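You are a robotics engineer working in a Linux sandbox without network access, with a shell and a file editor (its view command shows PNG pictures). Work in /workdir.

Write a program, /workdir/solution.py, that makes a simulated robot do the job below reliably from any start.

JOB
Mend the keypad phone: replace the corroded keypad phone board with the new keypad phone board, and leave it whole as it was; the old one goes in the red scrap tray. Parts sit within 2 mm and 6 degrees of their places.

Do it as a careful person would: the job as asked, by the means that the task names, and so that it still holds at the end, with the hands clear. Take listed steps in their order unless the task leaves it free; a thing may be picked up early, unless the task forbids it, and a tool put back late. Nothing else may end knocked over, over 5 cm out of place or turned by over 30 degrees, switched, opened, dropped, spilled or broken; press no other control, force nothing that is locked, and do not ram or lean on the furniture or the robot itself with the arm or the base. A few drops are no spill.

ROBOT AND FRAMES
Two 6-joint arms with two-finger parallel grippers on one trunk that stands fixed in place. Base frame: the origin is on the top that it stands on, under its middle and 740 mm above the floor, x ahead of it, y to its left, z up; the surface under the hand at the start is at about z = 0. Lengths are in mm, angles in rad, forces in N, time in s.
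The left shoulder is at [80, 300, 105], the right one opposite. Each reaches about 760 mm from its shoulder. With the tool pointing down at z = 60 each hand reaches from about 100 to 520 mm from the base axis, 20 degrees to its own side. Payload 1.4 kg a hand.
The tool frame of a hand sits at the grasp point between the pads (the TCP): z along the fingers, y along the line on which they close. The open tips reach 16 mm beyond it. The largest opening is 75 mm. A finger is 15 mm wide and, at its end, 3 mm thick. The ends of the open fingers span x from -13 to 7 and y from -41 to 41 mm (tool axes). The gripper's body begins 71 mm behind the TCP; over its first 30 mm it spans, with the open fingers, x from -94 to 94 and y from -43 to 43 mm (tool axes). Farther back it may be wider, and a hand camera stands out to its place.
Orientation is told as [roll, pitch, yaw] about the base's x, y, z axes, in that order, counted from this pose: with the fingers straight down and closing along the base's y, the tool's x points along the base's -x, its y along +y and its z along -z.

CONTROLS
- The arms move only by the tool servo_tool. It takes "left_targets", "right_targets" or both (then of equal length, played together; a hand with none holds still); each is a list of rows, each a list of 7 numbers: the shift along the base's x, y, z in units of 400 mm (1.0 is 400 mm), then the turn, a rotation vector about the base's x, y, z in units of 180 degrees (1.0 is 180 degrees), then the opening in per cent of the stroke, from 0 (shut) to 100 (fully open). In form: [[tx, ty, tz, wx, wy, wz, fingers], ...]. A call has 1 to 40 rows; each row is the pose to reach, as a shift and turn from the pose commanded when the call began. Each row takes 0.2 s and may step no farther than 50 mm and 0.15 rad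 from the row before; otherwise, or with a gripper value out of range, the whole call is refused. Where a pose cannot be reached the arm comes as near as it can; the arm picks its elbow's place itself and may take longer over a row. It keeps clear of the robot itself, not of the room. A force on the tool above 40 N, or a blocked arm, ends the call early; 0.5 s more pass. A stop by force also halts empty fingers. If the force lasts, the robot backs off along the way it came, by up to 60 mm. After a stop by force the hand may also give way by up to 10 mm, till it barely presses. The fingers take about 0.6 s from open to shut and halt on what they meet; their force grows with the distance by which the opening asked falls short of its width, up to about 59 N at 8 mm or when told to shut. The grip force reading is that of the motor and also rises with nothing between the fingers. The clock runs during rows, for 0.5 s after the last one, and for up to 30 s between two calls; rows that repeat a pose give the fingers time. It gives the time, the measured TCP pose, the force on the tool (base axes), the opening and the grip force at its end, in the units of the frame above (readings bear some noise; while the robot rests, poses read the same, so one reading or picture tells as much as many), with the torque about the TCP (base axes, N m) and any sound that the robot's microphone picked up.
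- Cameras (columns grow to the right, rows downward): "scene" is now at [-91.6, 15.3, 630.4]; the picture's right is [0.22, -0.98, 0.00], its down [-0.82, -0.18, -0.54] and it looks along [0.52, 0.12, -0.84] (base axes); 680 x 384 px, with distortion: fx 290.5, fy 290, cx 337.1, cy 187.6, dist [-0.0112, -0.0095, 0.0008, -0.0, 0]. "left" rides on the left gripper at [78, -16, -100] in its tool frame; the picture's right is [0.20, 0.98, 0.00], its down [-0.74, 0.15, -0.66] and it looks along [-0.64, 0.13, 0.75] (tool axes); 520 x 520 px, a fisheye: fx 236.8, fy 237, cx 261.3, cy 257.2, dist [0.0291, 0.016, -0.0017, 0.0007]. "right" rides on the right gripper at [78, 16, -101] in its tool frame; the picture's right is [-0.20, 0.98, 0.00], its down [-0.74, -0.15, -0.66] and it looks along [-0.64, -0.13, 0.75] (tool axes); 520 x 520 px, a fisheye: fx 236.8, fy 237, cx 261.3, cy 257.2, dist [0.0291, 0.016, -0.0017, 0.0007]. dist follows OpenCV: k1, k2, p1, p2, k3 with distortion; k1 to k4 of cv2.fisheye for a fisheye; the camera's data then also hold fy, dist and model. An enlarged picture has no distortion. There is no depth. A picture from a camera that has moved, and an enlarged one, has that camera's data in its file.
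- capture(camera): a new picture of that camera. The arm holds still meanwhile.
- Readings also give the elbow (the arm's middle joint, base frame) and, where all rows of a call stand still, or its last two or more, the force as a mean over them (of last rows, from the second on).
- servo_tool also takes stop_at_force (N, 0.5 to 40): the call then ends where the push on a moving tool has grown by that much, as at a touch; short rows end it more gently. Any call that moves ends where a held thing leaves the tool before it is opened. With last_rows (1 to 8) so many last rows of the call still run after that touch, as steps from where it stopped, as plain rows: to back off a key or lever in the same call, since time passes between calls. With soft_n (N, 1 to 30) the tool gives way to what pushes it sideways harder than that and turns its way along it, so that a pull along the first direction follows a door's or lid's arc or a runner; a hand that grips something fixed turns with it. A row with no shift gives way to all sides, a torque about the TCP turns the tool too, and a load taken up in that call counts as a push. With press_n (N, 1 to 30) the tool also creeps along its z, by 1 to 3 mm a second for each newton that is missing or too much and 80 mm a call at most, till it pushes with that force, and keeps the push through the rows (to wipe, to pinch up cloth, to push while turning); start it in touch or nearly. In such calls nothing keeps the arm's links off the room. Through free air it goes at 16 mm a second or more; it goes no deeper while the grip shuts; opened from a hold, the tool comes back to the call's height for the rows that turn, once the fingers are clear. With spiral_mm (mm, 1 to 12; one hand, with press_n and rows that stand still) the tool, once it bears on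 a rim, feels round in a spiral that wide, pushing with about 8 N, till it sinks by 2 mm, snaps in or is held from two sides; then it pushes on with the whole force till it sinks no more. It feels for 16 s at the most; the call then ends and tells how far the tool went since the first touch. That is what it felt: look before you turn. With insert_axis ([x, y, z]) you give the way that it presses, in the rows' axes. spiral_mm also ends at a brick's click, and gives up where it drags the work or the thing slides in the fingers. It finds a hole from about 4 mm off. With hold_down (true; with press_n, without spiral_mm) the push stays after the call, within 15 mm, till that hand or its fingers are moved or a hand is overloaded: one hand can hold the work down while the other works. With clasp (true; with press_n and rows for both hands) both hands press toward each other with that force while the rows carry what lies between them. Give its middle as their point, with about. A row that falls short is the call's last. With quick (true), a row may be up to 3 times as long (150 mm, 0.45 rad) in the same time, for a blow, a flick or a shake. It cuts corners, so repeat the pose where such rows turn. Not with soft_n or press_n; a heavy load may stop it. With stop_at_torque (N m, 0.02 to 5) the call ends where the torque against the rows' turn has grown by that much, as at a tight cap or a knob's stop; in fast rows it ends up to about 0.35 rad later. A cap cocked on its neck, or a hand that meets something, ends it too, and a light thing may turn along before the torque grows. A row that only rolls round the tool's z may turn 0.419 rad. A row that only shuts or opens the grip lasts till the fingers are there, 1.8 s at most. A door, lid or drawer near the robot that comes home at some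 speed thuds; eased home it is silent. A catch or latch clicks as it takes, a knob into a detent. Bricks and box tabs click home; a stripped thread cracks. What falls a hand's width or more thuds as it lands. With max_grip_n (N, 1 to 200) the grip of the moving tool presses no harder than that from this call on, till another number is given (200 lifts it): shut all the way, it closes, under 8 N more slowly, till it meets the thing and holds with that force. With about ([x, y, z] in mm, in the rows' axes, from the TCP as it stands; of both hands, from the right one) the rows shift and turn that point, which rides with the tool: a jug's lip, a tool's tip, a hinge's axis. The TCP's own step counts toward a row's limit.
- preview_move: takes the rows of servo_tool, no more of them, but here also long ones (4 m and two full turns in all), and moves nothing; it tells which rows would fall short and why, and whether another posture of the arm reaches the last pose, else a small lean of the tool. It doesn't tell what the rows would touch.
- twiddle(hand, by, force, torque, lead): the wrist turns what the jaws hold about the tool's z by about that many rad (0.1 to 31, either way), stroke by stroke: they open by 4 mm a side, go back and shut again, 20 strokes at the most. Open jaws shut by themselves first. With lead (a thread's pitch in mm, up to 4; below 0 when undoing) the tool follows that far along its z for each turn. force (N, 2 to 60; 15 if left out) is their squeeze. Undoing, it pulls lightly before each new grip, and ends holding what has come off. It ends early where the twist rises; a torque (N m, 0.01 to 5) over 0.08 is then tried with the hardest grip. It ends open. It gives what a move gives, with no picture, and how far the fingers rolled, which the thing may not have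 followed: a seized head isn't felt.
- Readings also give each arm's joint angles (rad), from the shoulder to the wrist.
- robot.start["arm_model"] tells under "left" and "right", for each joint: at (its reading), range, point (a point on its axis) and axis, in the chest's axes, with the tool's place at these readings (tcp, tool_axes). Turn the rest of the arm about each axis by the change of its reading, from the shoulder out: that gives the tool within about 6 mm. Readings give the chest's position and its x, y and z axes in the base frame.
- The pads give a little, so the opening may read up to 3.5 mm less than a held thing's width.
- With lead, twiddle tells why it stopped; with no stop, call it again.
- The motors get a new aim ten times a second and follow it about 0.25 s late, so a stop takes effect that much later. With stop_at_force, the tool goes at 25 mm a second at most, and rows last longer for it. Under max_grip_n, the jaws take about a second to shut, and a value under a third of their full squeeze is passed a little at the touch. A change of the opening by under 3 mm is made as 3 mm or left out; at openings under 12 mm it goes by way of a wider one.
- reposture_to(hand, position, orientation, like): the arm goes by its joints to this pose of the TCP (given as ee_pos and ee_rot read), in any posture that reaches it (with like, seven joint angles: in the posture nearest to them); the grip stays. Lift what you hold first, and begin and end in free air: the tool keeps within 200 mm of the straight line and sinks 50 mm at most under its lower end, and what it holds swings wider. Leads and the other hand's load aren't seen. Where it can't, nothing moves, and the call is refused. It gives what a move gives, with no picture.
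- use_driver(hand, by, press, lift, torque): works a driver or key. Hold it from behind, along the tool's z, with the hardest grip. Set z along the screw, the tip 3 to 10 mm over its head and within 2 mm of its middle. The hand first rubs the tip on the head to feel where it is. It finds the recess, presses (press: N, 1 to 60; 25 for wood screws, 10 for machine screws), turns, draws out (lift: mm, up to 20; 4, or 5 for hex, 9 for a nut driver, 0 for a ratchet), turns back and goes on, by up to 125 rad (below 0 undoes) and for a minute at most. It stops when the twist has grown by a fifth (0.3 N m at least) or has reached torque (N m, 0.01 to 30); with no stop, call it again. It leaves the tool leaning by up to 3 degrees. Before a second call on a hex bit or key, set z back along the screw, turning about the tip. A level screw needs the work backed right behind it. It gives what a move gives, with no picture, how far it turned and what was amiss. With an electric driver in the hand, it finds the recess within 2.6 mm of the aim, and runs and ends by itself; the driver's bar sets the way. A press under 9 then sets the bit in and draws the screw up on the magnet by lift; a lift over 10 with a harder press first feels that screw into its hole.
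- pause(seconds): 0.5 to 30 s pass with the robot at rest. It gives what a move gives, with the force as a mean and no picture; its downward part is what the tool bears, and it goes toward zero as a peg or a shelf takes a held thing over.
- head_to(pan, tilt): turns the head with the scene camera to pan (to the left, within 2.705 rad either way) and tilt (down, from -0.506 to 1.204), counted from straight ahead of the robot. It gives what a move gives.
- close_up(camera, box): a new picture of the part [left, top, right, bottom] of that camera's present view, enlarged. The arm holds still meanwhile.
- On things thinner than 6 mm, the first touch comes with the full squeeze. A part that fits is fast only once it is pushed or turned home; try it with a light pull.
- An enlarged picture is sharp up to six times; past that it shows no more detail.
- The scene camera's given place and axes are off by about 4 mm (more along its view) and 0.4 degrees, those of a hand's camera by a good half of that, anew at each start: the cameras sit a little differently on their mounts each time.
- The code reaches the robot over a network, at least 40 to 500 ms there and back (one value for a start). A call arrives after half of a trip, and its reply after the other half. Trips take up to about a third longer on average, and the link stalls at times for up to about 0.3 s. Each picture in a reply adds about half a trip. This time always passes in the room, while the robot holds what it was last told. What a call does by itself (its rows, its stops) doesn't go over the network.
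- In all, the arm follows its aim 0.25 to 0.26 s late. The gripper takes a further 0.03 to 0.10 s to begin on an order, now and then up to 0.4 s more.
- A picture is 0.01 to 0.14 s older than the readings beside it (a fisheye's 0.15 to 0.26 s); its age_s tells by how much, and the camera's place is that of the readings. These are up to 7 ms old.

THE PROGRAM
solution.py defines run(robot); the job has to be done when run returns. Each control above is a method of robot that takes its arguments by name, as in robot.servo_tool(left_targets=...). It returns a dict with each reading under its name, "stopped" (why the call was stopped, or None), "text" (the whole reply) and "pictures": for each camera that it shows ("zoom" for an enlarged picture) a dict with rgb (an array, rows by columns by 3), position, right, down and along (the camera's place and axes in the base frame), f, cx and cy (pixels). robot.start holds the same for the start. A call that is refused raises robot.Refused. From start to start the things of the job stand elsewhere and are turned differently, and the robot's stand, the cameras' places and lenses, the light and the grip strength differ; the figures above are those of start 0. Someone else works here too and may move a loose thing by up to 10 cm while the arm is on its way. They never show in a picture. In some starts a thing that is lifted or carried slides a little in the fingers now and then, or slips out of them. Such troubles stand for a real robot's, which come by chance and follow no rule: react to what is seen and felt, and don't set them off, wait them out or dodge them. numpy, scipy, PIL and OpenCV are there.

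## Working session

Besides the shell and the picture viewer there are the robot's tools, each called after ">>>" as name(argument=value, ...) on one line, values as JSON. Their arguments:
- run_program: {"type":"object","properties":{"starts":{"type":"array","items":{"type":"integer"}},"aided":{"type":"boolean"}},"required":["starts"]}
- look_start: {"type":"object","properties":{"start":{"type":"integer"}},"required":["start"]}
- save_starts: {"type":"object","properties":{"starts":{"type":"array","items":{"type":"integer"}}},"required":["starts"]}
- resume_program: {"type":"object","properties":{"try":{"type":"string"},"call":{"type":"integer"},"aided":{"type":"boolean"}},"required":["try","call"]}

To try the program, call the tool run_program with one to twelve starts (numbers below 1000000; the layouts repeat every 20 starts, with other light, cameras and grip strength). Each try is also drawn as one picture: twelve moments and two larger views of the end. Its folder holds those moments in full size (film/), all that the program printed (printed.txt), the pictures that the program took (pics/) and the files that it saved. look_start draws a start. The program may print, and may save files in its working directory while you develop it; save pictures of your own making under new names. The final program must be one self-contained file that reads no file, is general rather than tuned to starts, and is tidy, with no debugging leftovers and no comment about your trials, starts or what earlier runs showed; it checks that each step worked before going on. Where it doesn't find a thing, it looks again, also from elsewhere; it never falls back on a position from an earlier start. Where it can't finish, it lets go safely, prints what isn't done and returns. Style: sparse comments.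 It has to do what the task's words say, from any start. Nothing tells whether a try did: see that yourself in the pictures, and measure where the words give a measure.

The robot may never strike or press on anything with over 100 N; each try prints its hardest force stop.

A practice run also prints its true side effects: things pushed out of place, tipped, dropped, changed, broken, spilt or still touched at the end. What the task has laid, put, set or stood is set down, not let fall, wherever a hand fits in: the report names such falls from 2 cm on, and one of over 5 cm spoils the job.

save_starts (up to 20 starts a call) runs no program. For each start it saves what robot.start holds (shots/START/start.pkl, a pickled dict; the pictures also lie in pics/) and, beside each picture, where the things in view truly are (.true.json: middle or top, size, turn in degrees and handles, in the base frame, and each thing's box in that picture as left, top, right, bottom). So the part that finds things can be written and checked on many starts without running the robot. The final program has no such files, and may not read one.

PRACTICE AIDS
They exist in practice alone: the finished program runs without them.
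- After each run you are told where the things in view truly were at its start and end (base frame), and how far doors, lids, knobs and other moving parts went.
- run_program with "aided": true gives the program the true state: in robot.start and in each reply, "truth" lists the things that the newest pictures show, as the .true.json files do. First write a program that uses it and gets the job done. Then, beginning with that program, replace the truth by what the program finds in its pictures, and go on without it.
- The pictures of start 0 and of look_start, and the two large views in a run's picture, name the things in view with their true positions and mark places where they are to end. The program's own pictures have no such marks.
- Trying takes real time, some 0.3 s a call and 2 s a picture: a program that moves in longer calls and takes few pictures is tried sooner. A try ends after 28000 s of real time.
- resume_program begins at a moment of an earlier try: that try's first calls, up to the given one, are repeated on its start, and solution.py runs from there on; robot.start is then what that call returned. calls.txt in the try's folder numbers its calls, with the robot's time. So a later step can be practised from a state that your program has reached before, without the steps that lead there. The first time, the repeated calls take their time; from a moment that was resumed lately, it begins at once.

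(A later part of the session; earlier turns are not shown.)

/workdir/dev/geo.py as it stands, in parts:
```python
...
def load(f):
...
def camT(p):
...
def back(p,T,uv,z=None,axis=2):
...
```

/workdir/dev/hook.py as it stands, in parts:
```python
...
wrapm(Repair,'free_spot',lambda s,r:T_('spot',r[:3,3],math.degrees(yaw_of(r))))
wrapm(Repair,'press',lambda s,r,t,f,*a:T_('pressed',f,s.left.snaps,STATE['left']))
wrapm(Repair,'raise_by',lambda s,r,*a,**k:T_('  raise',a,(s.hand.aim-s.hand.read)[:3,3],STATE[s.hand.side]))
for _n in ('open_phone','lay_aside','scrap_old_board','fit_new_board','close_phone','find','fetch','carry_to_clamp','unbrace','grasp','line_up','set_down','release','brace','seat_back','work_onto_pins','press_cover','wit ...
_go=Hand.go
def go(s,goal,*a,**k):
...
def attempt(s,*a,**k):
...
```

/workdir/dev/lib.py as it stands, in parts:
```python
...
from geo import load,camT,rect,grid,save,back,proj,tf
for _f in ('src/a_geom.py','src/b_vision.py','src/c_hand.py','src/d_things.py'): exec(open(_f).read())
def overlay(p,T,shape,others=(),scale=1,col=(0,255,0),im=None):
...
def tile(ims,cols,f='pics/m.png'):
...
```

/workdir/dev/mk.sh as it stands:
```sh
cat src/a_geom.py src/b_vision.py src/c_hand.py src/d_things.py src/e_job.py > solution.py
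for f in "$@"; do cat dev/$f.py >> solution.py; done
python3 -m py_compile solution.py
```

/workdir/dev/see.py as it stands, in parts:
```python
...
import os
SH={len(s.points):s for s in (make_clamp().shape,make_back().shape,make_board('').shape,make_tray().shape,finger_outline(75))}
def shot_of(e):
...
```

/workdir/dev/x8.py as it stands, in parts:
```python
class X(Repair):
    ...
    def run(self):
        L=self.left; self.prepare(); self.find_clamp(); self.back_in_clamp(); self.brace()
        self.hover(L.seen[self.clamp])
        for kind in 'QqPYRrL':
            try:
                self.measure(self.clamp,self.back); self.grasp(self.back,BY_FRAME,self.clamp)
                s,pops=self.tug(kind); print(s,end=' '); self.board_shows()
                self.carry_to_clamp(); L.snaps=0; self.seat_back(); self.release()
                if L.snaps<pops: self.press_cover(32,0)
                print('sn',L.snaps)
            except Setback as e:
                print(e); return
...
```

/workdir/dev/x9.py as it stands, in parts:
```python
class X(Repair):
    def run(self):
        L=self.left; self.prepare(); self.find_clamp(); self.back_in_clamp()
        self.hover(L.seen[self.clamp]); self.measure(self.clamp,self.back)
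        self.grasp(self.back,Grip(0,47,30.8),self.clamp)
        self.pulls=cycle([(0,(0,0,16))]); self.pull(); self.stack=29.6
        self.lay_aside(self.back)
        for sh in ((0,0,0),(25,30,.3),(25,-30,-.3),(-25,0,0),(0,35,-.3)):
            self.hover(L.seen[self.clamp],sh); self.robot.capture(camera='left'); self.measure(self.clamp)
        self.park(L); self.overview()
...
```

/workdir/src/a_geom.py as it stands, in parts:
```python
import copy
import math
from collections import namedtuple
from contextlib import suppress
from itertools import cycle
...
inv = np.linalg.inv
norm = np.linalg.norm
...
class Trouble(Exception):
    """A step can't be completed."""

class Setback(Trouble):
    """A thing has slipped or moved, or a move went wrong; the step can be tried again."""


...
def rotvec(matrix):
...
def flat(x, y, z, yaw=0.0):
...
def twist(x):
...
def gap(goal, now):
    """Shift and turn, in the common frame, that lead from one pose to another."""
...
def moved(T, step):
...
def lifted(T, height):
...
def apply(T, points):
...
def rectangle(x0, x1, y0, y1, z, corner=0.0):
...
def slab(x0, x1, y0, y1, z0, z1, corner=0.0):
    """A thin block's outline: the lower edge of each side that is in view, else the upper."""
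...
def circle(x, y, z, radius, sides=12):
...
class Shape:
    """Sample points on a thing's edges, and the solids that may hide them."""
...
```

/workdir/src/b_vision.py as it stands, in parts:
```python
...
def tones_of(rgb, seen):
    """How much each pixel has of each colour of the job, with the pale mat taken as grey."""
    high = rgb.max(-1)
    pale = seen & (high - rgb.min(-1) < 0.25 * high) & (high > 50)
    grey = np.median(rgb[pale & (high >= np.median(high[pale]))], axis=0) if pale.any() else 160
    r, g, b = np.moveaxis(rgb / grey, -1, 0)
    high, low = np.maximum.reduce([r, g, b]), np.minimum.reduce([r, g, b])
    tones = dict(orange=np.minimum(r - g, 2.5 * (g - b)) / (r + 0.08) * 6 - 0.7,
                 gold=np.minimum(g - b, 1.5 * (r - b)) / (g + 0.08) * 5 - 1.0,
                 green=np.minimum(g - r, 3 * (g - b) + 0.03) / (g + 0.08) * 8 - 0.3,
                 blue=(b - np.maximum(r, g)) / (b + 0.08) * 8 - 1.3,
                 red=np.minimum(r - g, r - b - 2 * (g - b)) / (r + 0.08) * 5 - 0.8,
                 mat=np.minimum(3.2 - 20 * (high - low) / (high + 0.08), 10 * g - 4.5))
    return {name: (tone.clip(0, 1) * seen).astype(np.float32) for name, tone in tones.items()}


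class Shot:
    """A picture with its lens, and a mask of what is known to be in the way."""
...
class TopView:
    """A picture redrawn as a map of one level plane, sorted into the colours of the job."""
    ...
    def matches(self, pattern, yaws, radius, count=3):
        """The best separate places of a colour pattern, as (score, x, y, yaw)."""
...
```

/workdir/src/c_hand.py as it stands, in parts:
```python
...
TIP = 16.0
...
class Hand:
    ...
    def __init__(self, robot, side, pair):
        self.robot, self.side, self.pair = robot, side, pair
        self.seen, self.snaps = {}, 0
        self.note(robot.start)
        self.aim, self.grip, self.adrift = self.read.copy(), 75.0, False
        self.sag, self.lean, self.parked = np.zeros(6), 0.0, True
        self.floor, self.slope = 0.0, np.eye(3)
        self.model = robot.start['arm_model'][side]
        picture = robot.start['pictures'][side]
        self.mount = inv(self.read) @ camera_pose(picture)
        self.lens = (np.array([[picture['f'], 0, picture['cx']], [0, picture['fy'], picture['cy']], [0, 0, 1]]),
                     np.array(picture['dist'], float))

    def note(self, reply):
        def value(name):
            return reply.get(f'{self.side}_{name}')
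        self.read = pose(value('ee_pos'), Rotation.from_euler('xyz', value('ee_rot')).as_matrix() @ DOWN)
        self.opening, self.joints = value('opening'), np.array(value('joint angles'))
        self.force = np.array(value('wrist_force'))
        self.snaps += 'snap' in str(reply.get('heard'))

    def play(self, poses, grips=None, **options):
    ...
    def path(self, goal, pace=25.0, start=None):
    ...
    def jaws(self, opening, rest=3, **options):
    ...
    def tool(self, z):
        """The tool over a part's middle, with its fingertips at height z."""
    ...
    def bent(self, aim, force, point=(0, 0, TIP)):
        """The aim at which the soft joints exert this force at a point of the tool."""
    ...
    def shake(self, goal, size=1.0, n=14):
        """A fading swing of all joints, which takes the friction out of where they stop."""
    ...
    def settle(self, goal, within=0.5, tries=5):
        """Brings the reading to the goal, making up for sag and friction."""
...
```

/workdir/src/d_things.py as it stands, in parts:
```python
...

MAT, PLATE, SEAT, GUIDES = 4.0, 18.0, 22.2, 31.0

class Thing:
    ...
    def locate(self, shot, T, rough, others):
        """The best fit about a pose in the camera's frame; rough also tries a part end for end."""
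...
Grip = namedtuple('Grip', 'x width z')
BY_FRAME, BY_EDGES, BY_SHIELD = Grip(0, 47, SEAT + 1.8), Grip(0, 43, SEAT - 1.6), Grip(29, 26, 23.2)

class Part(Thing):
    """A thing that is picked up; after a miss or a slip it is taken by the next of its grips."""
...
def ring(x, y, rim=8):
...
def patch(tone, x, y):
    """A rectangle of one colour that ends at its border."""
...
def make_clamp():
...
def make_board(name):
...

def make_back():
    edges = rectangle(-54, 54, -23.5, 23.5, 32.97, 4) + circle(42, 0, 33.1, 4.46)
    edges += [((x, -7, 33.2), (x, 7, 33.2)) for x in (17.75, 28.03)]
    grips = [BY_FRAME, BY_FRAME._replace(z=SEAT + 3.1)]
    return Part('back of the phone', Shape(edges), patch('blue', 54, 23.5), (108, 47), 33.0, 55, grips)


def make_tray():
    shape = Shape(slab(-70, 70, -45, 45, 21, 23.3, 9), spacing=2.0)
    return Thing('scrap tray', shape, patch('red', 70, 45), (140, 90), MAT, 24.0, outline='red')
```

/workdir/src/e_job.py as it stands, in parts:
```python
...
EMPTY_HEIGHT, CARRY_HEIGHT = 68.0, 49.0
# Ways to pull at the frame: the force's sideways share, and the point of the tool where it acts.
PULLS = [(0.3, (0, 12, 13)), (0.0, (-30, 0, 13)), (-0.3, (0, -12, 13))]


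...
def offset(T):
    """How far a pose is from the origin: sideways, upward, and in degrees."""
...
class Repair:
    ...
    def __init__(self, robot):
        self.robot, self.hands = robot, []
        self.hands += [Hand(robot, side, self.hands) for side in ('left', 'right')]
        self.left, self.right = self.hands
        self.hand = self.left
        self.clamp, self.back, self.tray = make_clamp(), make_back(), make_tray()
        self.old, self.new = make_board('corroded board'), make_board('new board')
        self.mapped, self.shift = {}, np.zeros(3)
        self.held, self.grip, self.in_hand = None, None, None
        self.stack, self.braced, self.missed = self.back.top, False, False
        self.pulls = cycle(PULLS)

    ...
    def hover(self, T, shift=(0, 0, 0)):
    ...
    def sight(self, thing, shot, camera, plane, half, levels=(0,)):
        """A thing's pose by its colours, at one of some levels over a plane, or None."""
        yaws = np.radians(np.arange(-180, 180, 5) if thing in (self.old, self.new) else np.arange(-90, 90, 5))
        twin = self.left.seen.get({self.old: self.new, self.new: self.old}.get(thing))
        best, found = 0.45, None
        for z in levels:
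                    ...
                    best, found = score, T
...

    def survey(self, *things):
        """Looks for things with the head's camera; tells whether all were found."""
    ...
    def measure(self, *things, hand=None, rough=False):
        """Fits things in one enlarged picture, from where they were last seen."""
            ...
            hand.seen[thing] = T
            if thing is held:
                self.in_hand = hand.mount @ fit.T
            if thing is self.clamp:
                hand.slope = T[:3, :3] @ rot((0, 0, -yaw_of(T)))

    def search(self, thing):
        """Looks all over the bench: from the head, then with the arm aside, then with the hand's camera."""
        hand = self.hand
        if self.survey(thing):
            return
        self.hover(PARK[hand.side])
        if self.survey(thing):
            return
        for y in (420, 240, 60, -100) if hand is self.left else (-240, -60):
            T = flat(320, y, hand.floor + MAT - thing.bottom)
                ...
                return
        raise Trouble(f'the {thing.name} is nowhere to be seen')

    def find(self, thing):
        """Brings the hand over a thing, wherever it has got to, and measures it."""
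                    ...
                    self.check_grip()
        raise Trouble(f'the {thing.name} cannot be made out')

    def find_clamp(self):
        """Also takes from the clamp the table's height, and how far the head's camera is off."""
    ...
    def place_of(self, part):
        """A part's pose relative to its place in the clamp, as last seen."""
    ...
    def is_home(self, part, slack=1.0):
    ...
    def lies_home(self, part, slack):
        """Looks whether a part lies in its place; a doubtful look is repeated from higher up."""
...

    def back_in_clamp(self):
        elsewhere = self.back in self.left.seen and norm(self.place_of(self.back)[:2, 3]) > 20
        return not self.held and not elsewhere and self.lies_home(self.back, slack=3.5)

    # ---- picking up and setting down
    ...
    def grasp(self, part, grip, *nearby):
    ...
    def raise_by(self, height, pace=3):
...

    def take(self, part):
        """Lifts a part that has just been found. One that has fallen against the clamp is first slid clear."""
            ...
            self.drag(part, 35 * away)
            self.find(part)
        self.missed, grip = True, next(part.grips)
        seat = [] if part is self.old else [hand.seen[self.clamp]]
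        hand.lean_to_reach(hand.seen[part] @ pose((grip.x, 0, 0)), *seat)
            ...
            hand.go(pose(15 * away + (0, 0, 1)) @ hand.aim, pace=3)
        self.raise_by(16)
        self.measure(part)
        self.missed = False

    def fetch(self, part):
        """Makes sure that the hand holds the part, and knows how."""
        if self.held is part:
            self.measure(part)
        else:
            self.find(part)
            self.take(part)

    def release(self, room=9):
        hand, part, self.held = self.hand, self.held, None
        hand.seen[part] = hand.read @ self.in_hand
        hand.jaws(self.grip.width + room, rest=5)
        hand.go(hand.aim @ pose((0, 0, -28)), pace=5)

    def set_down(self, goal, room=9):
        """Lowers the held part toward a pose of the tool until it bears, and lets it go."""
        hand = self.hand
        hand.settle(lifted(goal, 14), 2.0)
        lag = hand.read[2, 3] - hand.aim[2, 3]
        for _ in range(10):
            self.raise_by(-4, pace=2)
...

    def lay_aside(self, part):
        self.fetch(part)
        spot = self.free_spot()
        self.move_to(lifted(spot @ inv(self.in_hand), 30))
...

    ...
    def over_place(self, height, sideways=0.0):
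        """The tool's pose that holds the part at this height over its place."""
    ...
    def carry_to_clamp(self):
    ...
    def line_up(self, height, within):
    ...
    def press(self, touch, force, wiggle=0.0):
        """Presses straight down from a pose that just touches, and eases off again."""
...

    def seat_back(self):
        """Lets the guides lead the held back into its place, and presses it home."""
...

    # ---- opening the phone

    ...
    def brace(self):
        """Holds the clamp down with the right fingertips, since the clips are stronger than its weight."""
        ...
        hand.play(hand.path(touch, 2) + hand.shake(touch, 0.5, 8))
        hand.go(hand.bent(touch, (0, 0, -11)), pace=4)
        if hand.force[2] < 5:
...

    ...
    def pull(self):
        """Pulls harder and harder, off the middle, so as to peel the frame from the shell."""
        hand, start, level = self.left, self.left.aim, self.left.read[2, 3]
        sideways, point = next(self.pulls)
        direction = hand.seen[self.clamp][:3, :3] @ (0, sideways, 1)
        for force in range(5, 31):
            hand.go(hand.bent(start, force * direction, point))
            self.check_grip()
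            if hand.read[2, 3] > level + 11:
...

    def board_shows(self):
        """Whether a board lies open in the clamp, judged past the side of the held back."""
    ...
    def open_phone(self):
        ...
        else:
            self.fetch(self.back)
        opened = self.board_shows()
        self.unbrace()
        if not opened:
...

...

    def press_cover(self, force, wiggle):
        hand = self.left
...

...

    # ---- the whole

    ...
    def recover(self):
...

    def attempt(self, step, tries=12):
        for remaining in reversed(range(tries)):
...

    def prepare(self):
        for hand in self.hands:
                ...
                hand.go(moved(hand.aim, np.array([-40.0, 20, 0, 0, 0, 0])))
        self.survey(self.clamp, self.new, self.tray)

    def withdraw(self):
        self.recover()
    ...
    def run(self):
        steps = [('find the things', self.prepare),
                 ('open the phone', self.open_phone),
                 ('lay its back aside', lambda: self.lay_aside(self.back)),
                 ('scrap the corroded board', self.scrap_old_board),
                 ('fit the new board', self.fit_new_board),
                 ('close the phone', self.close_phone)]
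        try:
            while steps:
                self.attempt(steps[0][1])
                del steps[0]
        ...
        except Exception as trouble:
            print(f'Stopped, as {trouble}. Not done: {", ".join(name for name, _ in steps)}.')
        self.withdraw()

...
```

```bash
cd /workdir; mkdir -p old/src_041; cp src/* old/src_041/; python3 - <<'E'
import re
def sub(f,a,b,n=1):
    s=open(f).read(); assert s.count(a)>=1,(f,a); assert n==0 or s.count(a)==n,(f,a,s.count(a)); open(f,'w').write(s.replace(a,b))
A,B,C,D,J=('src/'+x+'.py' for x in ('a_geom','b_vision','c_hand','d_things','e_job'))
sub(A,"import math\n","import math\nimport re\n")
sub(B,"                 mat=np.minimum(","                 black=(0.6 - high) * 5,\n                 mat=np.minimum(")
sub(C,"self.seen, self.snaps = {}, 0","self.seen, self.clips = {}, []")
sub(C,"        self.snaps += 'snap' in str(reply.get('heard'))\n","        self.clips += re.findall('pop|snap', str(reply.get('heard')))\n")
sub(D,"MAT, PLATE, SEAT, GUIDES = 4.0, 18.0, 22.2, 31.0","MAT, PLATE, SEAT, SEAM, GUIDES = 4.0, 18.0, 22.2, 29.5, 31.0")
sub(D,"BY_FRAME, BY_EDGES, BY_SHIELD = Grip(0, 47, SEAT + 1.8), Grip(0, 43, SEAT - 1.6), Grip(29, 26, 23.2)",
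"BY_FRAME, BY_COVER = Grip(0, 47, SEAT + 1.8), Grip(0, 47, SEAM + 1.2)\nBY_EDGES, BY_SHIELD = Grip(0, 43, SEAT - 1.6), Grip(29, 26, 23.2)\nFRAME_GRIPS = [BY_FRAME, BY_FRAME._replace(z=SEAT + 3.1)]")
sub(D,'''def make_back():
    edges''','''def make_cover():
    """The cover, which at first stands for the whole back: frame, battery and cover."""
    edges''')
sub(D,'''    grips = [BY_FRAME, BY_FRAME._replace(z=SEAT + 3.1)]
    return Part('back of the phone', Shape(edges), patch('blue', 54, 23.5), (108, 47), 33.0, 55, grips)
''','''    return Part('cover', Shape(edges), patch('blue', 54, 23.5), (108, 47), 33.0, 55, FRAME_GRIPS)


def make_frame():
    battery, ends, sides = (-43, 7.1, -17.07, 17.07), [(-54, -43), (7, 14), (31, 54)], [(-23.5, -17), (17, 23.5)]
    edges = slab(-54, 54, -23.5, 23.5, SEAT, SEAM, 4) + rectangle(*battery, 31.25, 2) + circle(22, 0, 30, 8.2)
    pattern = [('black', 0.2, [(*x, -17, 17)]) for x in ends] + [('black', 0.2, [(-54, 54, *y)]) for y in sides]
    pattern += [('black', -0.6, [battery]), ('black', -0.3, [(17, 27, -5, 5)]), ('black', -0.3, ring(58, 28)),
                ('mat', 0.3, [battery]), ('mat', -0.3, [(-54, 54, *y) for y in sides])]
    return Part('frame', Shape(edges), pattern, (108, 47), 31.25, 55, FRAME_GRIPS)
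''')
sub(J,'''# Ways to pull at the frame: the force's sideways share, and the point of the tool where it acts.
PULLS = [(0.3, (0, 12, 13)), (0.0, (-30, 0, 13)), (-0.3, (0, -12, 13))]
''','')
sub(J,'''        self.clamp, self.back, self.tray = make_clamp(), make_back(), make_tray()
        self.old, self.new = make_board('corroded board'), make_board('new board')
''','''        self.clamp, self.tray = make_clamp(), make_tray()
        self.old, self.new = make_board('corroded board'), make_board('new board')
        self.cover, self.frame = make_cover(), make_frame()
        self.back = self.cover
''')
sub(J,"self.pulls = cycle(PULLS)","self.slants = cycle([0.7, 1.0, 0.4])")
sub(J,'''        yaws = np.radians(np.arange(-180, 180, 5) if thing in (self.old, self.new) else np.arange(-90, 90, 5))
''','''        span = 180 if thing in (self.old, self.new, self.frame) else 90
        yaws = np.radians(np.arange(-span, span, 5))
''')
sub(J,'''            if thing is held:
                self.in_hand = hand.mount @ fit.T
''','''            if thing is held:
                depth, self.in_hand = self.in_hand[2, 3], hand.mount @ fit.T
                if self.in_hand[2, 3] > depth + 4:
                    raise Setback(f'the {thing.name} has slid in the fingers')
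''')
sub(J,'''    def back_in_clamp(self):
        elsewhere = self.back in self.left.seen and norm(self.place_of(self.back)[:2, 3]) > 20
        return not self.held and not elsewhere and self.lies_home(self.back, slack=3.5)
''','''    def in_clamp(self, part):
        """Whether a part lies squarely between the guides, clipped or not."""
        if self.held or part in self.left.seen and offset(self.place_of(part))[0] > 20:
            return False
        return self.lies_home(part, slack=3.5) and offset(self.place_of(part))[0] < 1.2
''')
sub(J,"def take(self, part):","def take(self, part, grip=None):")
sub(J,"self.missed, grip = True, next(part.grips)","self.missed, grip = True, grip or next(part.grips)")
sub(J,'''        self.raise_by(16)
        self.measure(part)
''','''        level = hand.read[2, 3]
        self.raise_by(16)
        if hand.read[2, 3] < level + 5:
            self.raise_by(-16)
            self.release()
            raise Setback(f'the {part.name} does not come up')
        self.measure(part)
''')
sub(J,"def fetch(self, part):","def fetch(self, part, grip=None):")
sub(J,'''            self.find(part)
            self.take(part)
''','''            self.find(part)
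            self.take(part, grip)
''')
sub(J,'''    def lay_aside(self, part):
        self.fetch(part)
''','''    def lay_aside(self, part, grip=None):
        self.fetch(part, grip)
''')
sub(J,'''        self.measure(part)

    # ---- putting''','''        self.measure(part)

    def sort_out_back(self):
        """Two pops in a row mean a loose cover, which a mishap may have shifted on the frame or
        parted from it. It is lifted alone; if the frame stays, the two go singly from then on."""
        cover, clips, seen = self.cover, self.left.clips, self.left.seen
        if self.back is self.frame or ('pop', 'pop') not in zip(clips, clips[1:]) or self.in_clamp(cover):
            return
        if self.held:
            self.lay_aside(cover)
        self.find(cover)
        seen[self.frame] = seen[cover]
        self.take(cover, BY_COVER)
        self.lay_aside(cover)
        try:
            self.find(self.frame)
        except Lost:
            del seen[self.frame]
            clips[:] = ['pop']
        else:
            self.back, cover.bottom, cover.grips = self.frame, SEAM, cycle([BY_COVER])

    # ---- putting''')
sub(J,"def fetch(self, part, grip=None):","def fetch(self, part):")
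sub(J,"            self.take(part, grip)\n","            self.take(part)\n")
sub(J,'''    def lay_aside(self, part, grip=None):
        self.fetch(part, grip)
''','''    def lay_aside(self, part):
        self.fetch(part)
''')
sub(J,"raise Trouble(f'the {thing.name} is nowhere","raise Lost(f'the {thing.name} is nowhere")
sub(J,"raise Trouble(f'the {thing.name} cannot be","raise Lost(f'the {thing.name} cannot be")
sub(A,'''class Setback(Trouble):''','''class Lost(Trouble):
    """A thing can't be found."""


class Setback(Trouble):''')
s=open(J).read(); a=s.index("    def seat_back(self):"); b=s.index("    # ---- opening the phone")
open(J,'w').write(s[:a]+'''    def seat(self):
        """Lets the guides lead the held back, frame or cover into its place, and presses it home."""
        hand, part = self.left, self.held
        self.carry_to_clamp()
        self.line_up(GUIDES + 10 - part.bottom, 1.5)
        self.line_up(GUIDES + 3.7 - part.bottom, 1.0)
        touch = moved(hand.aim, gap(self.over_place(-2), hand.read))
        firm = hand.bent(touch, (0, 0, -6))
        hand.play(hand.path(touch, 1.5) + hand.shake(touch, 1, 6) + hand.path(firm, 3, touch) + hand.shake(firm))
        self.measure(self.clamp, part)
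        if not self.is_home(part, slack=4.5):
            raise Setback(f'the {part.name} has not gone between the guides')
        self.press(touch, 28)
        self.stack = part.top
        self.release()

'''+s[b:])
sub(J,"hand.go(hand.bent(touch, (0, 0, -11)), pace=4)","hand.go(hand.bent(touch, hand.seen[self.clamp][:3, :3] @ (0, -5, -12)), pace=4)")
sub(J,'''        """Pulls harder and harder, off the middle, so as to peel the frame from the shell."""
        hand, start, level = self.left, self.left.aim, self.left.read[2, 3]
        sideways, point = next(self.pulls)
        direction = hand.seen[self.clamp][:3, :3] @ (0, sideways, 1)
        for force in range(5, 31):
            hand.go(hand.bent(start, force * direction, point))
''','''        """Pulls harder and harder, at a slant, so that the guides help to keep the shell down."""
        hand, start, level = self.left, self.left.aim, self.left.read[2, 3]
        direction = hand.seen[self.clamp][:3, :3] @ (0, next(self.slants), 1)
        for force in range(5, 27):
            hand.go(hand.bent(start, force * direction, (0, 0, TIP + 4)))
''')
sub(J,'''        self.find_clamp()
        if self.back_in_clamp():
''','''        with suppress(Lost):
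            self.find_clamp()
        if self.in_clamp(self.back):
''')
sub(J,'''            self.fetch(self.back)
        opened''','''            self.fetch(self.back)
            self.find_clamp()
        opened''')
sub(J,'''            self.carry_to_clamp()
            self.seat_back()
            self.release()
            raise Setback('the shell''','''            self.seat()
            raise Setback('the shell''')
s=open(J).read(); a=s.index("    def press_cover(self"); b=s.index("    # ---- the whole")
open(J,'w').write(s[:a]+'''    def put_on(self, part):
        if not self.in_clamp(part):
            self.fetch(part)
            self.find_clamp()
            self.seat()

    def press_cover(self, force, wiggle):
        hand = self.left
        hand.grip = 0
        hand.settle(hand.seen[self.clamp] @ hand.tool(self.cover.top + 6), 1.5)
        hand.go(lifted(hand.aim, -7), pace=2)
        self.press(hand.aim, force, wiggle)
        self.raise_by(22, pace=5)
        hand.jaws(60)
        self.measure(self.clamp, self.cover)

    def close_phone(self):
        """Presses until the cover is home and a further press brings no more snap."""
        clips = self.left.clips
        self.put_on(self.cover)
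        for force, wiggle in ((30, 0), (33, 1), (35, 1)):
            before = len(clips)
            self.press_cover(force, wiggle)
            if self.is_home(self.cover) and clips[before - 1:] == ['snap']:
                return
        if not self.is_home(self.cover):
            raise Setback('the cover has not snapped home')

'''+s[b:])
sub(J,'''        hand = self.hand
        if self.held is self.back:
            hand.seen[self.back] = hand.read @ self.in_hand
            if self.is_home(self.back, slack=6):
                hand.go(hand.read, pace=5)
                self.stack = self.back.top
''','''        hand, part = self.hand, self.held
        if part in (self.cover, self.frame):
            hand.seen[part] = hand.read @ self.in_hand
            if self.is_home(part, slack=6):
                hand.go(hand.read, pace=5)
                self.stack = part.top
''')
s=open(J).read(); a=s.index("    def attempt(self"); b=s.index("    def prepare(self")
open(J,'w').write(s[:a]+'''    def attempt(self, step, remedy=None, tries=15):
        for k in range(tries):
            try:
                if k and remedy:
                    remedy()
                return step()
            except (Setback, self.robot.Refused) as setback:
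                if k == tries - 1:
                    raise Trouble(setback)
                print(f'{setback}; trying again')
                self.recover()

'''+s[b:])
sub(J,'''        self.survey(self.clamp, self.new, self.tray)
''','''        self.survey(self.clamp, self.new, self.tray)
        self.find_clamp()
''')
s=open(J).read(); a=s.index("        steps = [('find the"); b=s.index("        try:\n            while steps")
open(J,'w').write(s[:a]+'''        steps = [('find the things', self.prepare),
                 ('open the phone', self.open_phone, self.sort_out_back),
                 ('lay its back aside', lambda: self.lay_aside(self.back), self.sort_out_back),
                 ('scrap the corroded board', self.scrap_old_board),
                 ('fit the new board', self.fit_new_board),
                 ('put the back on', lambda: self.put_on(self.back), self.sort_out_back),
                 ('close the phone', self.close_phone, self.sort_out_back)]
'''+s[b:])
sub(J,"self.attempt(steps[0][1])","self.attempt(*steps[0][1:])")
sub(J,'join(name for name, _ in steps)','join(step[0] for step in steps)')
H='dev/hook.py'
sub(H,"s.left.snaps","s.left.clips"); sub(H,"'seat_back'","'seat','put_on','sort_out_back'")
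sub('dev/see.py',"make_back().shape","make_cover().shape,make_frame().shape")
E
sh dev/mk.sh; cat > dev/f3.py <<'E'
exec(open('dev/lib.py').read())
import random
F=make_frame(); yaws=np.radians(np.arange(-180,180,5))
def scores(f):
    p=load(f); p['model']=p.get('model'); s=Shot(p); cam=camT(p); wide=p['model']=='fisheye'
    mid=(cam[:3,3]+cam[:3,2]*140)[:2] if wide else (330,100)
    out=[]
    for z in ((12,24,30,42) if wide else (18,)):
        v=TopView(s,cam,mid,(180,180) if wide else (220,460),z); out.append((*v.matches(F.pattern,yaws,71,1)[0],z))
    return np.array(max(out)).round(2)
def pick(d):
    out=[]
    for f in sorted(glob.glob(d+'/pics/*.png'))[3:]:
        j=json.load(open(f[:-4]+'.json'))
        if f.endswith('left.png') or (f.endswith('zoom.png') and j['position'][2]>500): out.append(f)
    return out
for f in pick('runs/043_start335')+pick('runs/040_start335')[6:18]: print(f[5:],scores(f))
random.seed(1); fs=sum((pick(d) for d in glob.glob('runs/03[59]_*')+glob.glob('runs/041_*')),[]); random.shuffle(fs)
r=[(scores(f)[0],f) for f in fs[:70]]; r.sort(reverse=True); print(*r[:12],sep='\n'); print(np.median([x[0] for x in r]))
E
time python3 dev/f3.py
```

```text
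043_start335/pics/004_zoom.png [  0.54 500.   352.    -1.13  18.  ]
043_start335/pics/007_left.png [  0.48 383.58 176.37   3.05  30.  ]
043_start335/pics/043_zoom.png [  0.53 404.   158.    -2.18  18.  ]
043_start335/pics/062_left.png [  0.94 360.13  68.34   0.87  30.  ]
043_start335/pics/065_left.png [  1.02 361.14  69.47   0.87  30.  ]
043_start335/pics/069_left.png [  0.84 361.48  68.42   0.79  30.  ]
043_start335/pics/072_left.png [  0.95 359.66  67.49   0.87  30.  ]
043_start335/pics/076_left.png [  1.05 361.5   68.59   0.87  30.  ]
043_start335/pics/081_zoom.png [  0.97 378.    80.     0.87  18.  ]
040_start335/pics/165_left.png [  0.82 332.87  75.88   0.87  42.  ]
040_start335/pics/169_left.png [  0.77 333.49  75.54   0.87  42.  ]
040_start335/pics/172_left.png [  0.86 333.19  79.61   0.87  30.  ]
040_start335/pics/174_zoom.png [  0.82 354.    90.     0.87  18.  ]
040_start335/pics/177_zoom.png [  0.84 354.    90.     0.87  18.  ]
040_start335/pics/179_left.png [  0.42 362.89 430.39   1.57  42.  ]
040_start335/pics/181_left.png [  0.71 326.14  82.03   0.87  42.  ]
040_start335/pics/183_left.png [  1.06 328.9   76.11   0.87  42.  ]
040_start335/pics/186_left.png [  0.54 357.62 121.51  -0.09  42.  ]
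040_start335/pics/188_left.png [  0.84 332.3   73.17   0.87  42.  ]
040_start335/pics/191_zoom.png [  0.82 354.    90.     0.96  18.  ]
040_start335/pics/194_zoom.png [  0.84 354.    90.     0.87  18.  ]
(np.float64(0.65), 'runs/039_start307/pics/178_left.png')
(np.float64(0.62), 'runs/035_start201/pics/172_left.png')
(np.float64(0.6), 'runs/035_start202/pics/342_left.png')
(np.float64(0.59), 'runs/039_start307/pics/196_left.png')
(np.float64(0.59), 'runs/035_start114/pics/158_left.png')
(np.float64(0.57), 'runs/035_start202/pics/086_left.png')
(np.float64(0.57), 'runs/035_start200/pics/267_left.png')
(np.float64(0.57), 'runs/035_start200/pics/236_left.png')
(np.float64(0.55), 'runs/041_start401/pics/082_left.png')
(np.float64(0.55), 'runs/041_start400/pics/573_zoom.png')
(np.float64(0.55), 'runs/039_start318/pics/307_left.png')
(np.float64(0.55), 'runs/039_start318/pics/195_left.png')
0.52
real	1m40.552s
user	1m39.359s
sys	0m0.558s
```

```bash
cd /workdir; python3 - <<'E'
f='src/d_things.py'; s=open(f).read()
a=s.index("def make_frame"); b=s.index("def make_tray")
s=s[:a]+'''def make_frame():
    battery, disc = (-43, 7.1, -17.07, 17.07), (17, 27, -5, 5)
    ends = [(-54, -43, -17, 17), (7, 14, -17, 17), (31, 54, -17, 17)]
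    sides = [(-54, 54, -23.5, -17), (-54, 54, 17, 23.5)]
    edges = slab(-54, 54, -23.5, 23.5, SEAT, SEAM, 4) + rectangle(*battery, 31.25, 2) + circle(22, 0, 30, 8.2)
    pattern = [('black', 0.14, [area]) for area in ends + sides]
    pattern += [('black', -0.42, [battery]), ('black', -0.21, [disc]), ('black', -0.21, ring(58, 28)),
                ('mat', 0.21, [battery]), ('mat', -0.21, sides)]
    return Part('frame', Shape(edges), pattern, (108, 47), 31.25, 55, FRAME_GRIPS)


'''+s[b:]
open(f,'w').write(s)
E
cat > dev/f4.py <<'E'
exec(open('dev/lib.py').read())
F=make_frame(); es=pickle.load(open('dev/frame_views.pkl','rb')); rng=np.random.default_rng(0); ims=[]
def deg(T): return np.r_[apply(T,(0,0,SEAT))-(0,0,SEAT),np.degrees(rotvec(T))]
def shot_of(e):
    s=Shot(e['pic']); s.blocked=np.unpackbits(e['blocked'])[:s.blocked.size].reshape(s.blocked.shape); return s
for e in es:
    s=shot_of(e)
    for k in range(2):
        T=e['T']@twist(rng.normal(size=6)*(3,3,6,.03,.03,.05)); f=F.locate(s,T,True,[]); print(e['n'],round(f.share,2),f.count,deg(inv(e['T'])@f.T))
    ims.append(overlay(e['pic'],f.T,F.shape))
log=pickle.load(open('runs/040_start335/log.pkl','rb'))
for n in (135,138,175):
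    e=max((e for e in log if e['n']==n),key=lambda e:e['share']); s=shot_of(e)
    v=TopView(s,inv(e['T']),(0,0),(90,90),38); m=v.matches(F.pattern,np.radians(np.arange(-180,180,5)),71,1)[0]; print(m)
    f=F.locate(s,e['T']@flat(m[1],m[2],7,m[3]),True,[]); print(n,round(f.share,2),f.count,deg(inv(e['T'])@f.T)); ims.append(overlay(e['pic'],f.T,F.shape))
tile([cv2.resize(i,None,fx=.8,fy=.8,interpolation=cv2.INTER_AREA) for i in ims],4)
E
python3 dev/f4.py
```

```text
52 0.86 264 [-0.5  -0.25  0.72 -1.21  0.52  0.11]
52 0.86 265 [-0.5  -0.25  0.72 -1.21  0.52  0.11]
55 0.94 283 [-0.1  -0.09  0.36 -0.39  0.26  0.01]
55 0.94 283 [-0.1  -0.09  0.36 -0.39  0.27  0.01]
58 0.85 263 [-0.13 -0.13  0.32 -0.94  0.47  0.17]
58 0.85 262 [-0.13 -0.13  0.32 -0.92  0.46  0.17]
61 0.93 285 [-0.14 -0.01  0.26  0.27  0.28  0.09]
61 0.93 285 [-0.14 -0.01  0.26  0.27  0.29  0.09]
64 0.89 239 [ 0.12  0.02 -0.32 -0.18 -0.06  0.1 ]
64 0.89 239 [ 0.12  0.03 -0.31 -0.16 -0.06  0.12]
(0.43821272253990173, np.float64(-10.0), np.float64(34.0), np.float64(0.0))
135 0.93 255 [-24.9   27.7   40.79   0.4    4.81   0.24]
(0.49546438455581665, np.float64(-8.0), np.float64(26.0), np.float64(0.0))
138 0.94 253 [-9.75 25.92  8.49  1.48  0.64  0.16]
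(0.3853514790534973, np.float64(24.0), np.float64(-42.0), np.float64(0.17453292519943295))
175 0.49 143 [ 26.39 -41.66  11.21   9.32  12.47  -4.01]
```

View /workdir/pics/m.png

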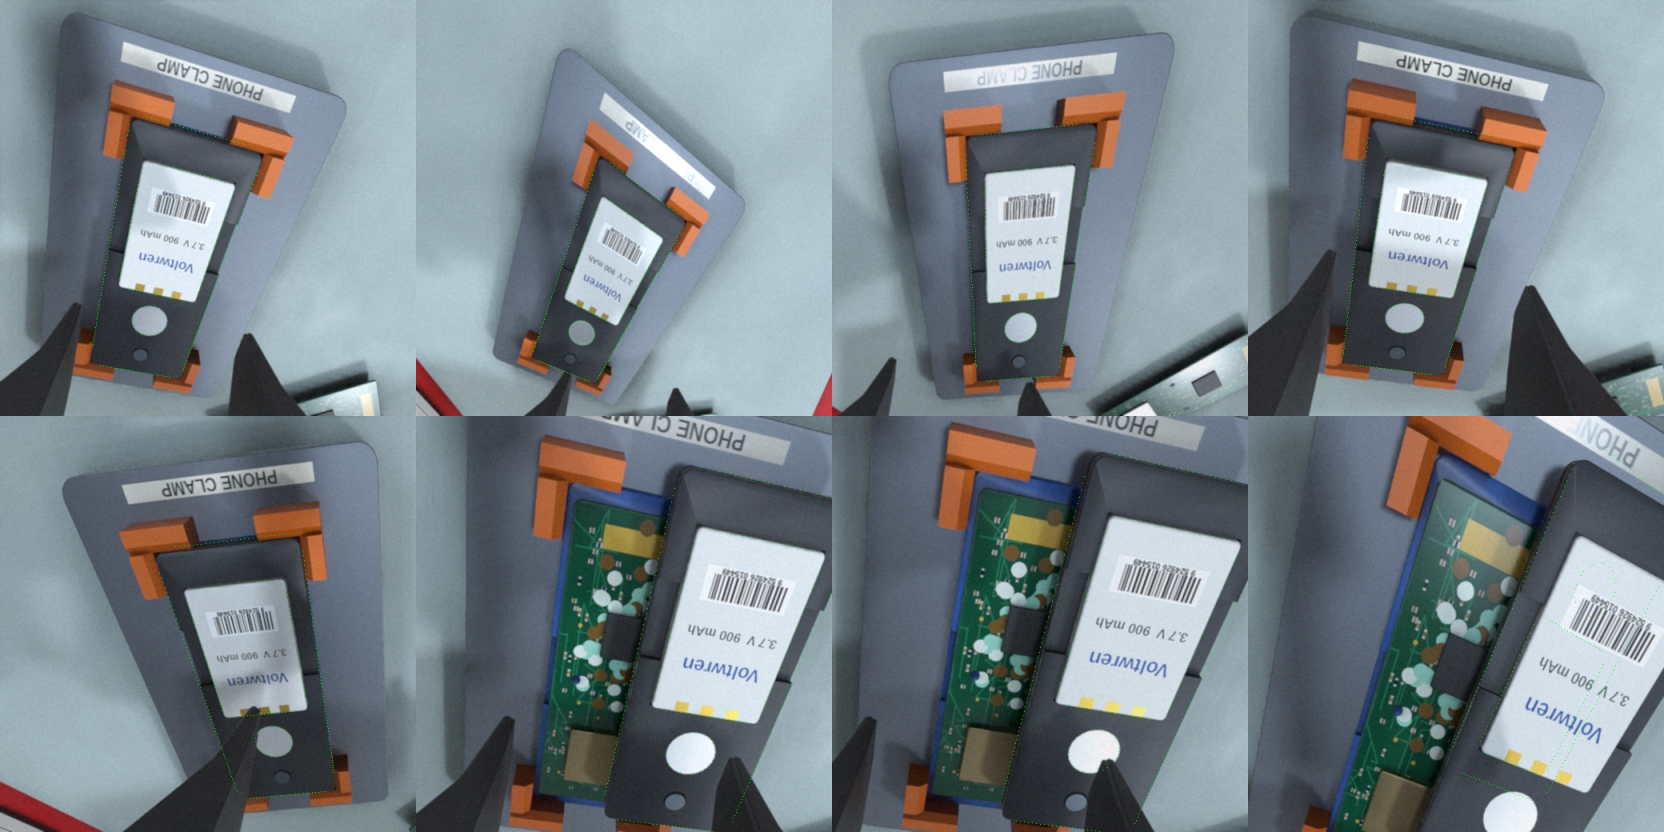

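```bash
cd /workdir; cat > dev/x8.py <<'E'

class X(Repair):
    def run(self):
        L=self.left; self.prepare(); self.in_clamp(self.back); self.brace()
        self.hover(L.seen[self.clamp])
        for slant,force in ((.7,55),(1.0,32),(.7,32),(1.0,55),(.5,32)):
            try:
                self.slants=cycle([slant]); self.cover.force=force; n=len(L.clips)
                self.measure(self.clamp,self.back); self.grasp(self.back,BY_FRAME,self.clamp); c0=np.array(STATE['truth']['phone clamp'])
                print(slant,force,end=' '); self.pull(); self.board_shows(); print(L.clips[n:],deg(L.tool(self.grip.z)@self.in_hand).round(1).tolist(),end=' '); n=len(L.clips)
                self.seat()
                if L.clips.count('pop')>L.clips.count('snap'): self.press_cover(32,0)
                print(L.clips[n:],L.seen[self.clamp][:2,3].round().tolist())
            except Setback as e:
                print(e); return
def _run(robot): X(robot).run()
E
sh dev/mk.sh hook x8
```

```text
(no output)
```

>>> run_program(starts=[329,200,117], aided=true)

```text
start 329: the program ran to its end; ended at 405 s after 196 calls; force stops 0; side effects: keypad base is still touched; picture: runs/044_start329/film.png
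truly, at the start (base frame, mm): phone clamp middle [336.0, 150.0, 18.0], turned -70.0 degrees; new keypad phone board middle [322.0, 271.0, 15.0], turned -88.0 degrees; blue front shell middle [336.0, 150.0, 22.0], turned -70.0 degrees; black middle frame middle [336.0, 150.0, 26.0], turned -70.0 degrees; blue battery cover middle [336.0, 150.0, 31.0], turned -70.0 degrees; red scrap tray inside top [334.0, -169.0, 8.0], turned -88.0 degrees; red scrap tray middle [334.0, -169.0, 14.0], turned -88.0 degrees; water damage lesson board middle [347.0, 101.0, 7.0], turned -88.0 degrees; leaflet middle [642.0, 136.0, 133.0], turned -91.0 degrees
truly, at the end (base frame, mm): phone clamp middle [335.0, 149.0, 17.0], turned -69.0 degrees; new keypad phone board middle [321.0, 270.0, 15.0], turned -88.0 degrees; blue front shell middle [335.0, 149.0, 22.0], turned -70.0 degrees; black middle frame middle [335.0, 149.0, 26.0], turned -69.0 degrees; blue battery cover middle [335.0, 149.0, 31.0], turned -69.0 degrees; red scrap tray inside top [334.0, -170.0, 8.0], turned -88.0 degrees; water damage lesson board middle [346.0, 100.0, 7.0], turned -88.0 degrees; red scrap tray middle [334.0, -170.0, 14.0], turned -88.0 degrees; leaflet middle [642.0, 136.0, 133.0], turned -91.0 degrees
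0.7 55 16F ['pop', 'pop'] [0.1, -0.1, 0.4, -0.5, -0.4, -0.1] ['snap', 'snap'] [336.0, 160.0]
1.0 32 11F ['pop'] [0.4, -0.1, 0.9, -0.5, -0.6, 0.1] ['snap'] [336.0, 160.0]
0.7 32 16F ['pop'] [-0.7, -0.0, 0.3, -0.4, -0.5, -0.0] ['snap'] [336.0, 159.0]
1.0 55 14F ['pop'] [0.1, -0.1, 0.2, -0.5, -0.4, -0.1] ['snap'] [336.0, 160.0]
0.5 32 15S ['pop'] [0.2, -0.1, -0.2, -0.9, -0.3, -0.0] ['snap'] [335.0, 159.0]

start 200: the program ran to its end; ended at 358 s after 203 calls; force stops 0; side effects: keypad base is still touched; picture: runs/044_start200/film.png
truly, at the start (base frame, mm): phone clamp middle [302.0, 92.0, 18.0], turned -109.0 degrees; new keypad phone board middle [332.0, 281.0, 15.0], turned -89.0 degrees; blue front shell middle [302.0, 92.0, 22.0], turned -109.0 degrees; black middle frame middle [302.0, 92.0, 26.0], turned -109.0 degrees; blue battery cover middle [302.0, 92.0, 31.0], turned -109.0 degrees; red scrap tray inside top [338.0, -159.0, 8.0], turned -89.0 degrees; red scrap tray middle [338.0, -159.0, 14.0], turned -89.0 degrees; water damage lesson board middle [354.0, 111.0, 7.0], turned -89.0 degrees; leaflet middle [640.0, 186.0, 133.0], turned -89.0 degrees
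truly, at the end (base frame, mm): phone clamp middle [304.0, 94.0, 17.0], turned -109.0 degrees; new keypad phone board middle [333.0, 282.0, 15.0], turned -89.0 degrees; blue front shell middle [304.0, 94.0, 22.0], turned -109.0 degrees; black middle frame middle [304.0, 94.0, 26.0], turned -109.0 degrees; blue battery cover middle [304.0, 94.0, 31.0], turned -109.0 degrees; red scrap tray inside top [340.0, -158.0, 8.0], turned -89.0 degrees; water damage lesson board middle [356.0, 112.0, 7.0], turned -89.0 degrees; red scrap tray middle [340.0, -158.0, 14.0], turned -89.0 degrees; leaflet middle [640.0, 186.0, 133.0], turned -89.0 degrees
0.7 55 11S ['pop', 'pop'] [-0.1, 0.0, 0.6, 0.2, 0.2, -0.1] ['snap', 'snap'] [300.0, 93.0]
1.0 32 5F ['pop', 'pop'] [0.1, -0.1, 0.0, -0.4, 0.1, -0.2] ['snap', 'snap'] [300.0, 93.0]
0.7 32 14F ['pop'] [0.9, -0.1, -0.1, -0.4, -0.2, -0.0] ['snap'] [301.0, 94.0]
1.0 55 6F ['pop'] [0.5, 0.1, 0.5, -0.1, 0.1, -0.0] ['snap'] [301.0, 95.0]
0.5 32 14F ['pop', 'pop'] [0.6, -0.1, 0.6, -0.5, 0.1, -0.0] ['snap', 'snap'] [302.0, 95.0]

start 117: the program ran to its end; ended at 45 s after 20 calls; force stops 0; side effects: none; picture: runs/044_start117/film.png
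truly, at the start (base frame, mm): phone clamp middle [300.0, 185.0, 18.0], turned -95.0 degrees; new keypad phone board middle [288.0, 310.0, 15.0], turned -90.0 degrees; blue front shell middle [300.0, 185.0, 22.0], turned -95.0 degrees; black middle frame middle [300.0, 185.0, 26.0], turned -95.0 degrees; blue battery cover middle [300.0, 185.0, 31.0], turned -95.0 degrees; red scrap tray inside top [289.0, -130.0, 8.0], turned -90.0 degrees; water damage lesson board middle [309.0, 140.0, 7.0], turned -90.0 degrees; red scrap tray middle [289.0, -130.0, 14.0], turned -90.0 degrees; leaflet middle [585.0, 150.0, 133.0], turned -90.0 degrees
truly, at the end (base frame, mm): phone clamp middle [300.0, 185.0, 18.0], turned -95.0 degrees; new keypad phone board middle [288.0, 310.0, 15.0], turned -90.0 degrees; blue front shell middle [300.0, 185.0, 22.0], turned -95.0 degrees; black middle frame middle [300.0, 185.0, 26.0], turned -95.0 degrees; blue battery cover middle [300.0, 185.0, 31.0], turned -95.0 degrees; red scrap tray inside top [289.0, -130.0, 8.0], turned -90.0 degrees; water damage lesson board middle [309.0, 140.0, 7.0], turned -90.0 degrees; red scrap tray middle [289.0, -130.0, 14.0], turned -90.0 degrees; leaflet middle [585.0, 150.0, 133.0], turned -90.0 degrees
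STOP 20 stopped in row 35 (right hand): the arm was blocked (hand on something outside); the comma
CRASH 
    self.play(self.path(goal, pace) + [goal])
    ~~~~~~~~~^^^^^^^^^^^^^^^^^^^^^^^^^^^^^^^^
  File "solution.py", line 385, in play
    raise Stop(f'the {self.side} arm was cut short ({reply.get("stopped") or "out of reach"})')
<run_path>.Stop: the right arm was cut short (stopped in row 35 (right hand): the arm was blocked (hand on something outside); the commanded pose is now the measured one)
```

```bash
cd /workdir; cut -c1-220 runs/044_start117/trace.txt | head -40; grep -h "bear" runs/044*/trace.txt runs/040*/trace.txt | head -20; cat runs/044_start117/calls.txt | tail -5; ls shots; head -30 dev/w10.py
```

```text
[1 0s] calib left True 0.97/156 [  80.81  -15.33 -101.78]
[2 0s] calib right True 0.99/158 [  78.64   16.36 -101.43]
[4 0s] survey [('phone clamp', array([308., 186.]), -5), ('new board', array([296., 312.]), 0), ('scrap tray', array([ 294., -128.]), 0)] True
[4 0s] > find phone clamp
[5 5s]   travel l [308. 187.  83.] miss [ 0.  -1.   1.3] [ 0.1 -0.4 -0.1] calls 1
[6 5s]   glance left phone clamp True [304. 182.   6.] -5 [0.56, 0.61, 0.74, 0.86, 1.05, 0.89, 0.57, 0.43, 0.31]
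[7 5s]   m l ['phone'] 0.90/612 tip [ 4.61  6.05 66.96] [-1.   2.6 -1.3]   f [0.1 0.3 1.4] op 75.1
[7 5s]   lean left 0
[7 5s]   lean 0 floor -0.5
[8 5s]   m l ['phone', 'cover'] 0.97/662 1.00/213 tip [ 4.61  6.04 66.93] [-1.   2.5 -1.2]  rel [-0.14 -0.05  0.01 -0.2  -0.35  0.01]  f [0.1 0.3 1.4] op 75.1
[8 5s] > brace
[8 5s] > unbrace
[9 11s]   travel l [340. 399. 109.] miss [0.4 1.  1.4] [-0.3  0.1 -0.2] calls 1
[10 15s]   travel r [274. 132. 100.] miss [0.5 1.1 0.8] [ 0.3 -0.1 -0.1] calls 1
[11 15s]   glance right phone clamp True [297.47 182.01  12.  ] -5 [0.66, 0.71, 0.73, 0.78, 0.96, 1.01, 0.79, 0.59, 0.44]
[12 15s]   m r ['phone'] 0.94/650 tip [-20.55 -46.36  87.77] [ 44.2  -5.4 -15.2]   f [ 0.  -1.4 -0.9] op 75.1
[14 21s]   m r ['phone'] 0.98/549 tip [-23.77 -43.02  42.82] [ 44.4  -6.6 -16.3]   f [ 0.6  0.3 -0.6] op 0.0
[18 33s]   m r ['phone'] 0.98/518 tip [-23.69 -33.23  24.  ] [ 44.6  -6.8 -16.2]   f [0.2 0.1 1.3] op 0.0
[20 45s] STOPPED stopped in row 35 (right hand): the arm was blocked (hand on something outside); the commanded pose is now the measured one
[20 45s] ! brace the right arm was cut short (stopped in row 35 (right hand): the arm was blocked (hand on something outside); the commanded pose is now the measured one)
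[20 45s] ! brace the right arm was cut short (stopped in row 35 (right hand): the arm was blocked (hand on something outside); the commanded pose is now the measured one)
Traceback (most recent call last):
  File "solution.py", line 1359, in run
    try: _run(Spy(robot))
         ~~~~^^^^^^^^^^^^
  File "solution.py", line 1391, in _run
    def _run(robot): X(robot).run()
                     ~~~~~~~~~~~~^^
  File "solution.py", line 1379, in run
    L=self.left; self.prepare(); self.in_clamp(self.back); self.brace()
                                                           ~~~~~~~~~~^^
  File "solution.py", line 1324, in g
    try: r=f(s,*a,**k)
           ~^^^^^^^^^^
  File "solution.py", line 1324, in g
    try: r=f(s,*a,**k)
           ~^^^^^^^^^^
  File "solution.py", line 1066, in brace
    hand.go(hand.bent(touch, hand.seen[self.clamp][:3, :3] @ (0, -5, -12)), pace=4)
    ~~~~~~~^^^^^^^^^^^^^^^^^^^^^^^^^^^^^^^^^^^^^^^^^^^^^^^^^^^^^^^^^^^^^^^^^^^^^^^^
[18 36s]   bear [-30.96 -41.73  12.55] [-1.1  -1.13 17.09]
[18 38s]   bear [-24.07 -36.6   13.64] [-0.2   4.24 12.88]
[20 38s]   bear [-23.49 -32.9   16.38] [-0.67  0.42 10.88]
[85 164s]   bear [-23.33 -33.38  16.61] [-1.66 -0.34 10.02]
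[19 37s]   bear [-26.42 -33.92  15.3 ] [-1.19  0.05  8.85]
[18 37s]   bear [-24.67 -36.12  13.95] [-1.26 -1.09 11.25]
[20 42s]   bear [-24.25 -32.07  15.92] [ 0.26 -0.47 10.81]
[19 42s]   bear [-24.   -34.53  14.8 ] [-0.89 -0.27  9.8 ]
[79 170s]   bear [-24.42 -33.2   15.05] [-1.44 -0.08 10.55]
[143 312s]   bear [-24.49 -33.73  14.71] [-0.2   1.21 10.16]
[204 444s]   bear [-24.16 -33.05  15.14] [-0.39  1.48 10.53]
[275 608s]   bear [-24.35 -32.76  14.84] [-0.36  0.92  9.76]
[338 748s]   bear [-24.16 -33.77  14.88] [-0.54  1.21 10.33]
[18 39s]   bear [-24.11 -33.02  15.8 ] [-1.95 -1.31  9.6 ]
[18 33s]   bear [-25.04 -32.57  16.05] [1.36 0.27 9.83]
[23 60s]   bear [-25.14 -33.59  15.47] [-0.14  0.56 11.47]
16 29.1 s servo_tool
17 32.8 s servo_tool
18 33.0 s close_up
19 36.5 s servo_tool
20 44.7 s servo_tool
0
1
10
11
12
13
14
15
16
17
18
19
2
3
4
5
6
7
8
9
exec(open('dev/lib.py').read())
im=np.full((3*260,6*260,3),255,np.uint8)
for r,s in enumerate((12,9,15)):
    LOG,model=pickle.load(open(f'runs/027_start{s}/log.pkl','rb'))
    H=Hand.__new__(Hand); H.model=model
    L=[l for l in LOG if l[0]=='sweep']
    J=H.kinematics(L[0][3])[1]; base=L[0][1]
    A=np.array([np.linalg.solve(J,gap(l[1],base)) for l in L])*1e3; Q=np.array([np.linalg.solve(J,gap(l[2],base)) for l in L])*1e3
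    for j in range(6):
        o=np.array([j*260+130,r*260+130])
        for g in range(-20,21,10): cv2.line(im,(o[0]-125,o[1]-g*5),(o[0]+125,o[1]-g*5),(220,220,220)); cv2.line(im,(o[0]+g*5,o[1]-125),(o[0]+g*5,o[1]+125),(220,220,220))
        P=(np.c_[A[:,j]*5,-(Q[:,j]-A[:,j])*5*2]+o).astype(np.int32)
        cv2.polylines(im,[P],False,(0,0,255),1,cv2.LINE_AA)
        for p in P: cv2.circle(im,tuple(map(int,p)),2,(255,0,0),-1)
save('pics/m.png',im)
```

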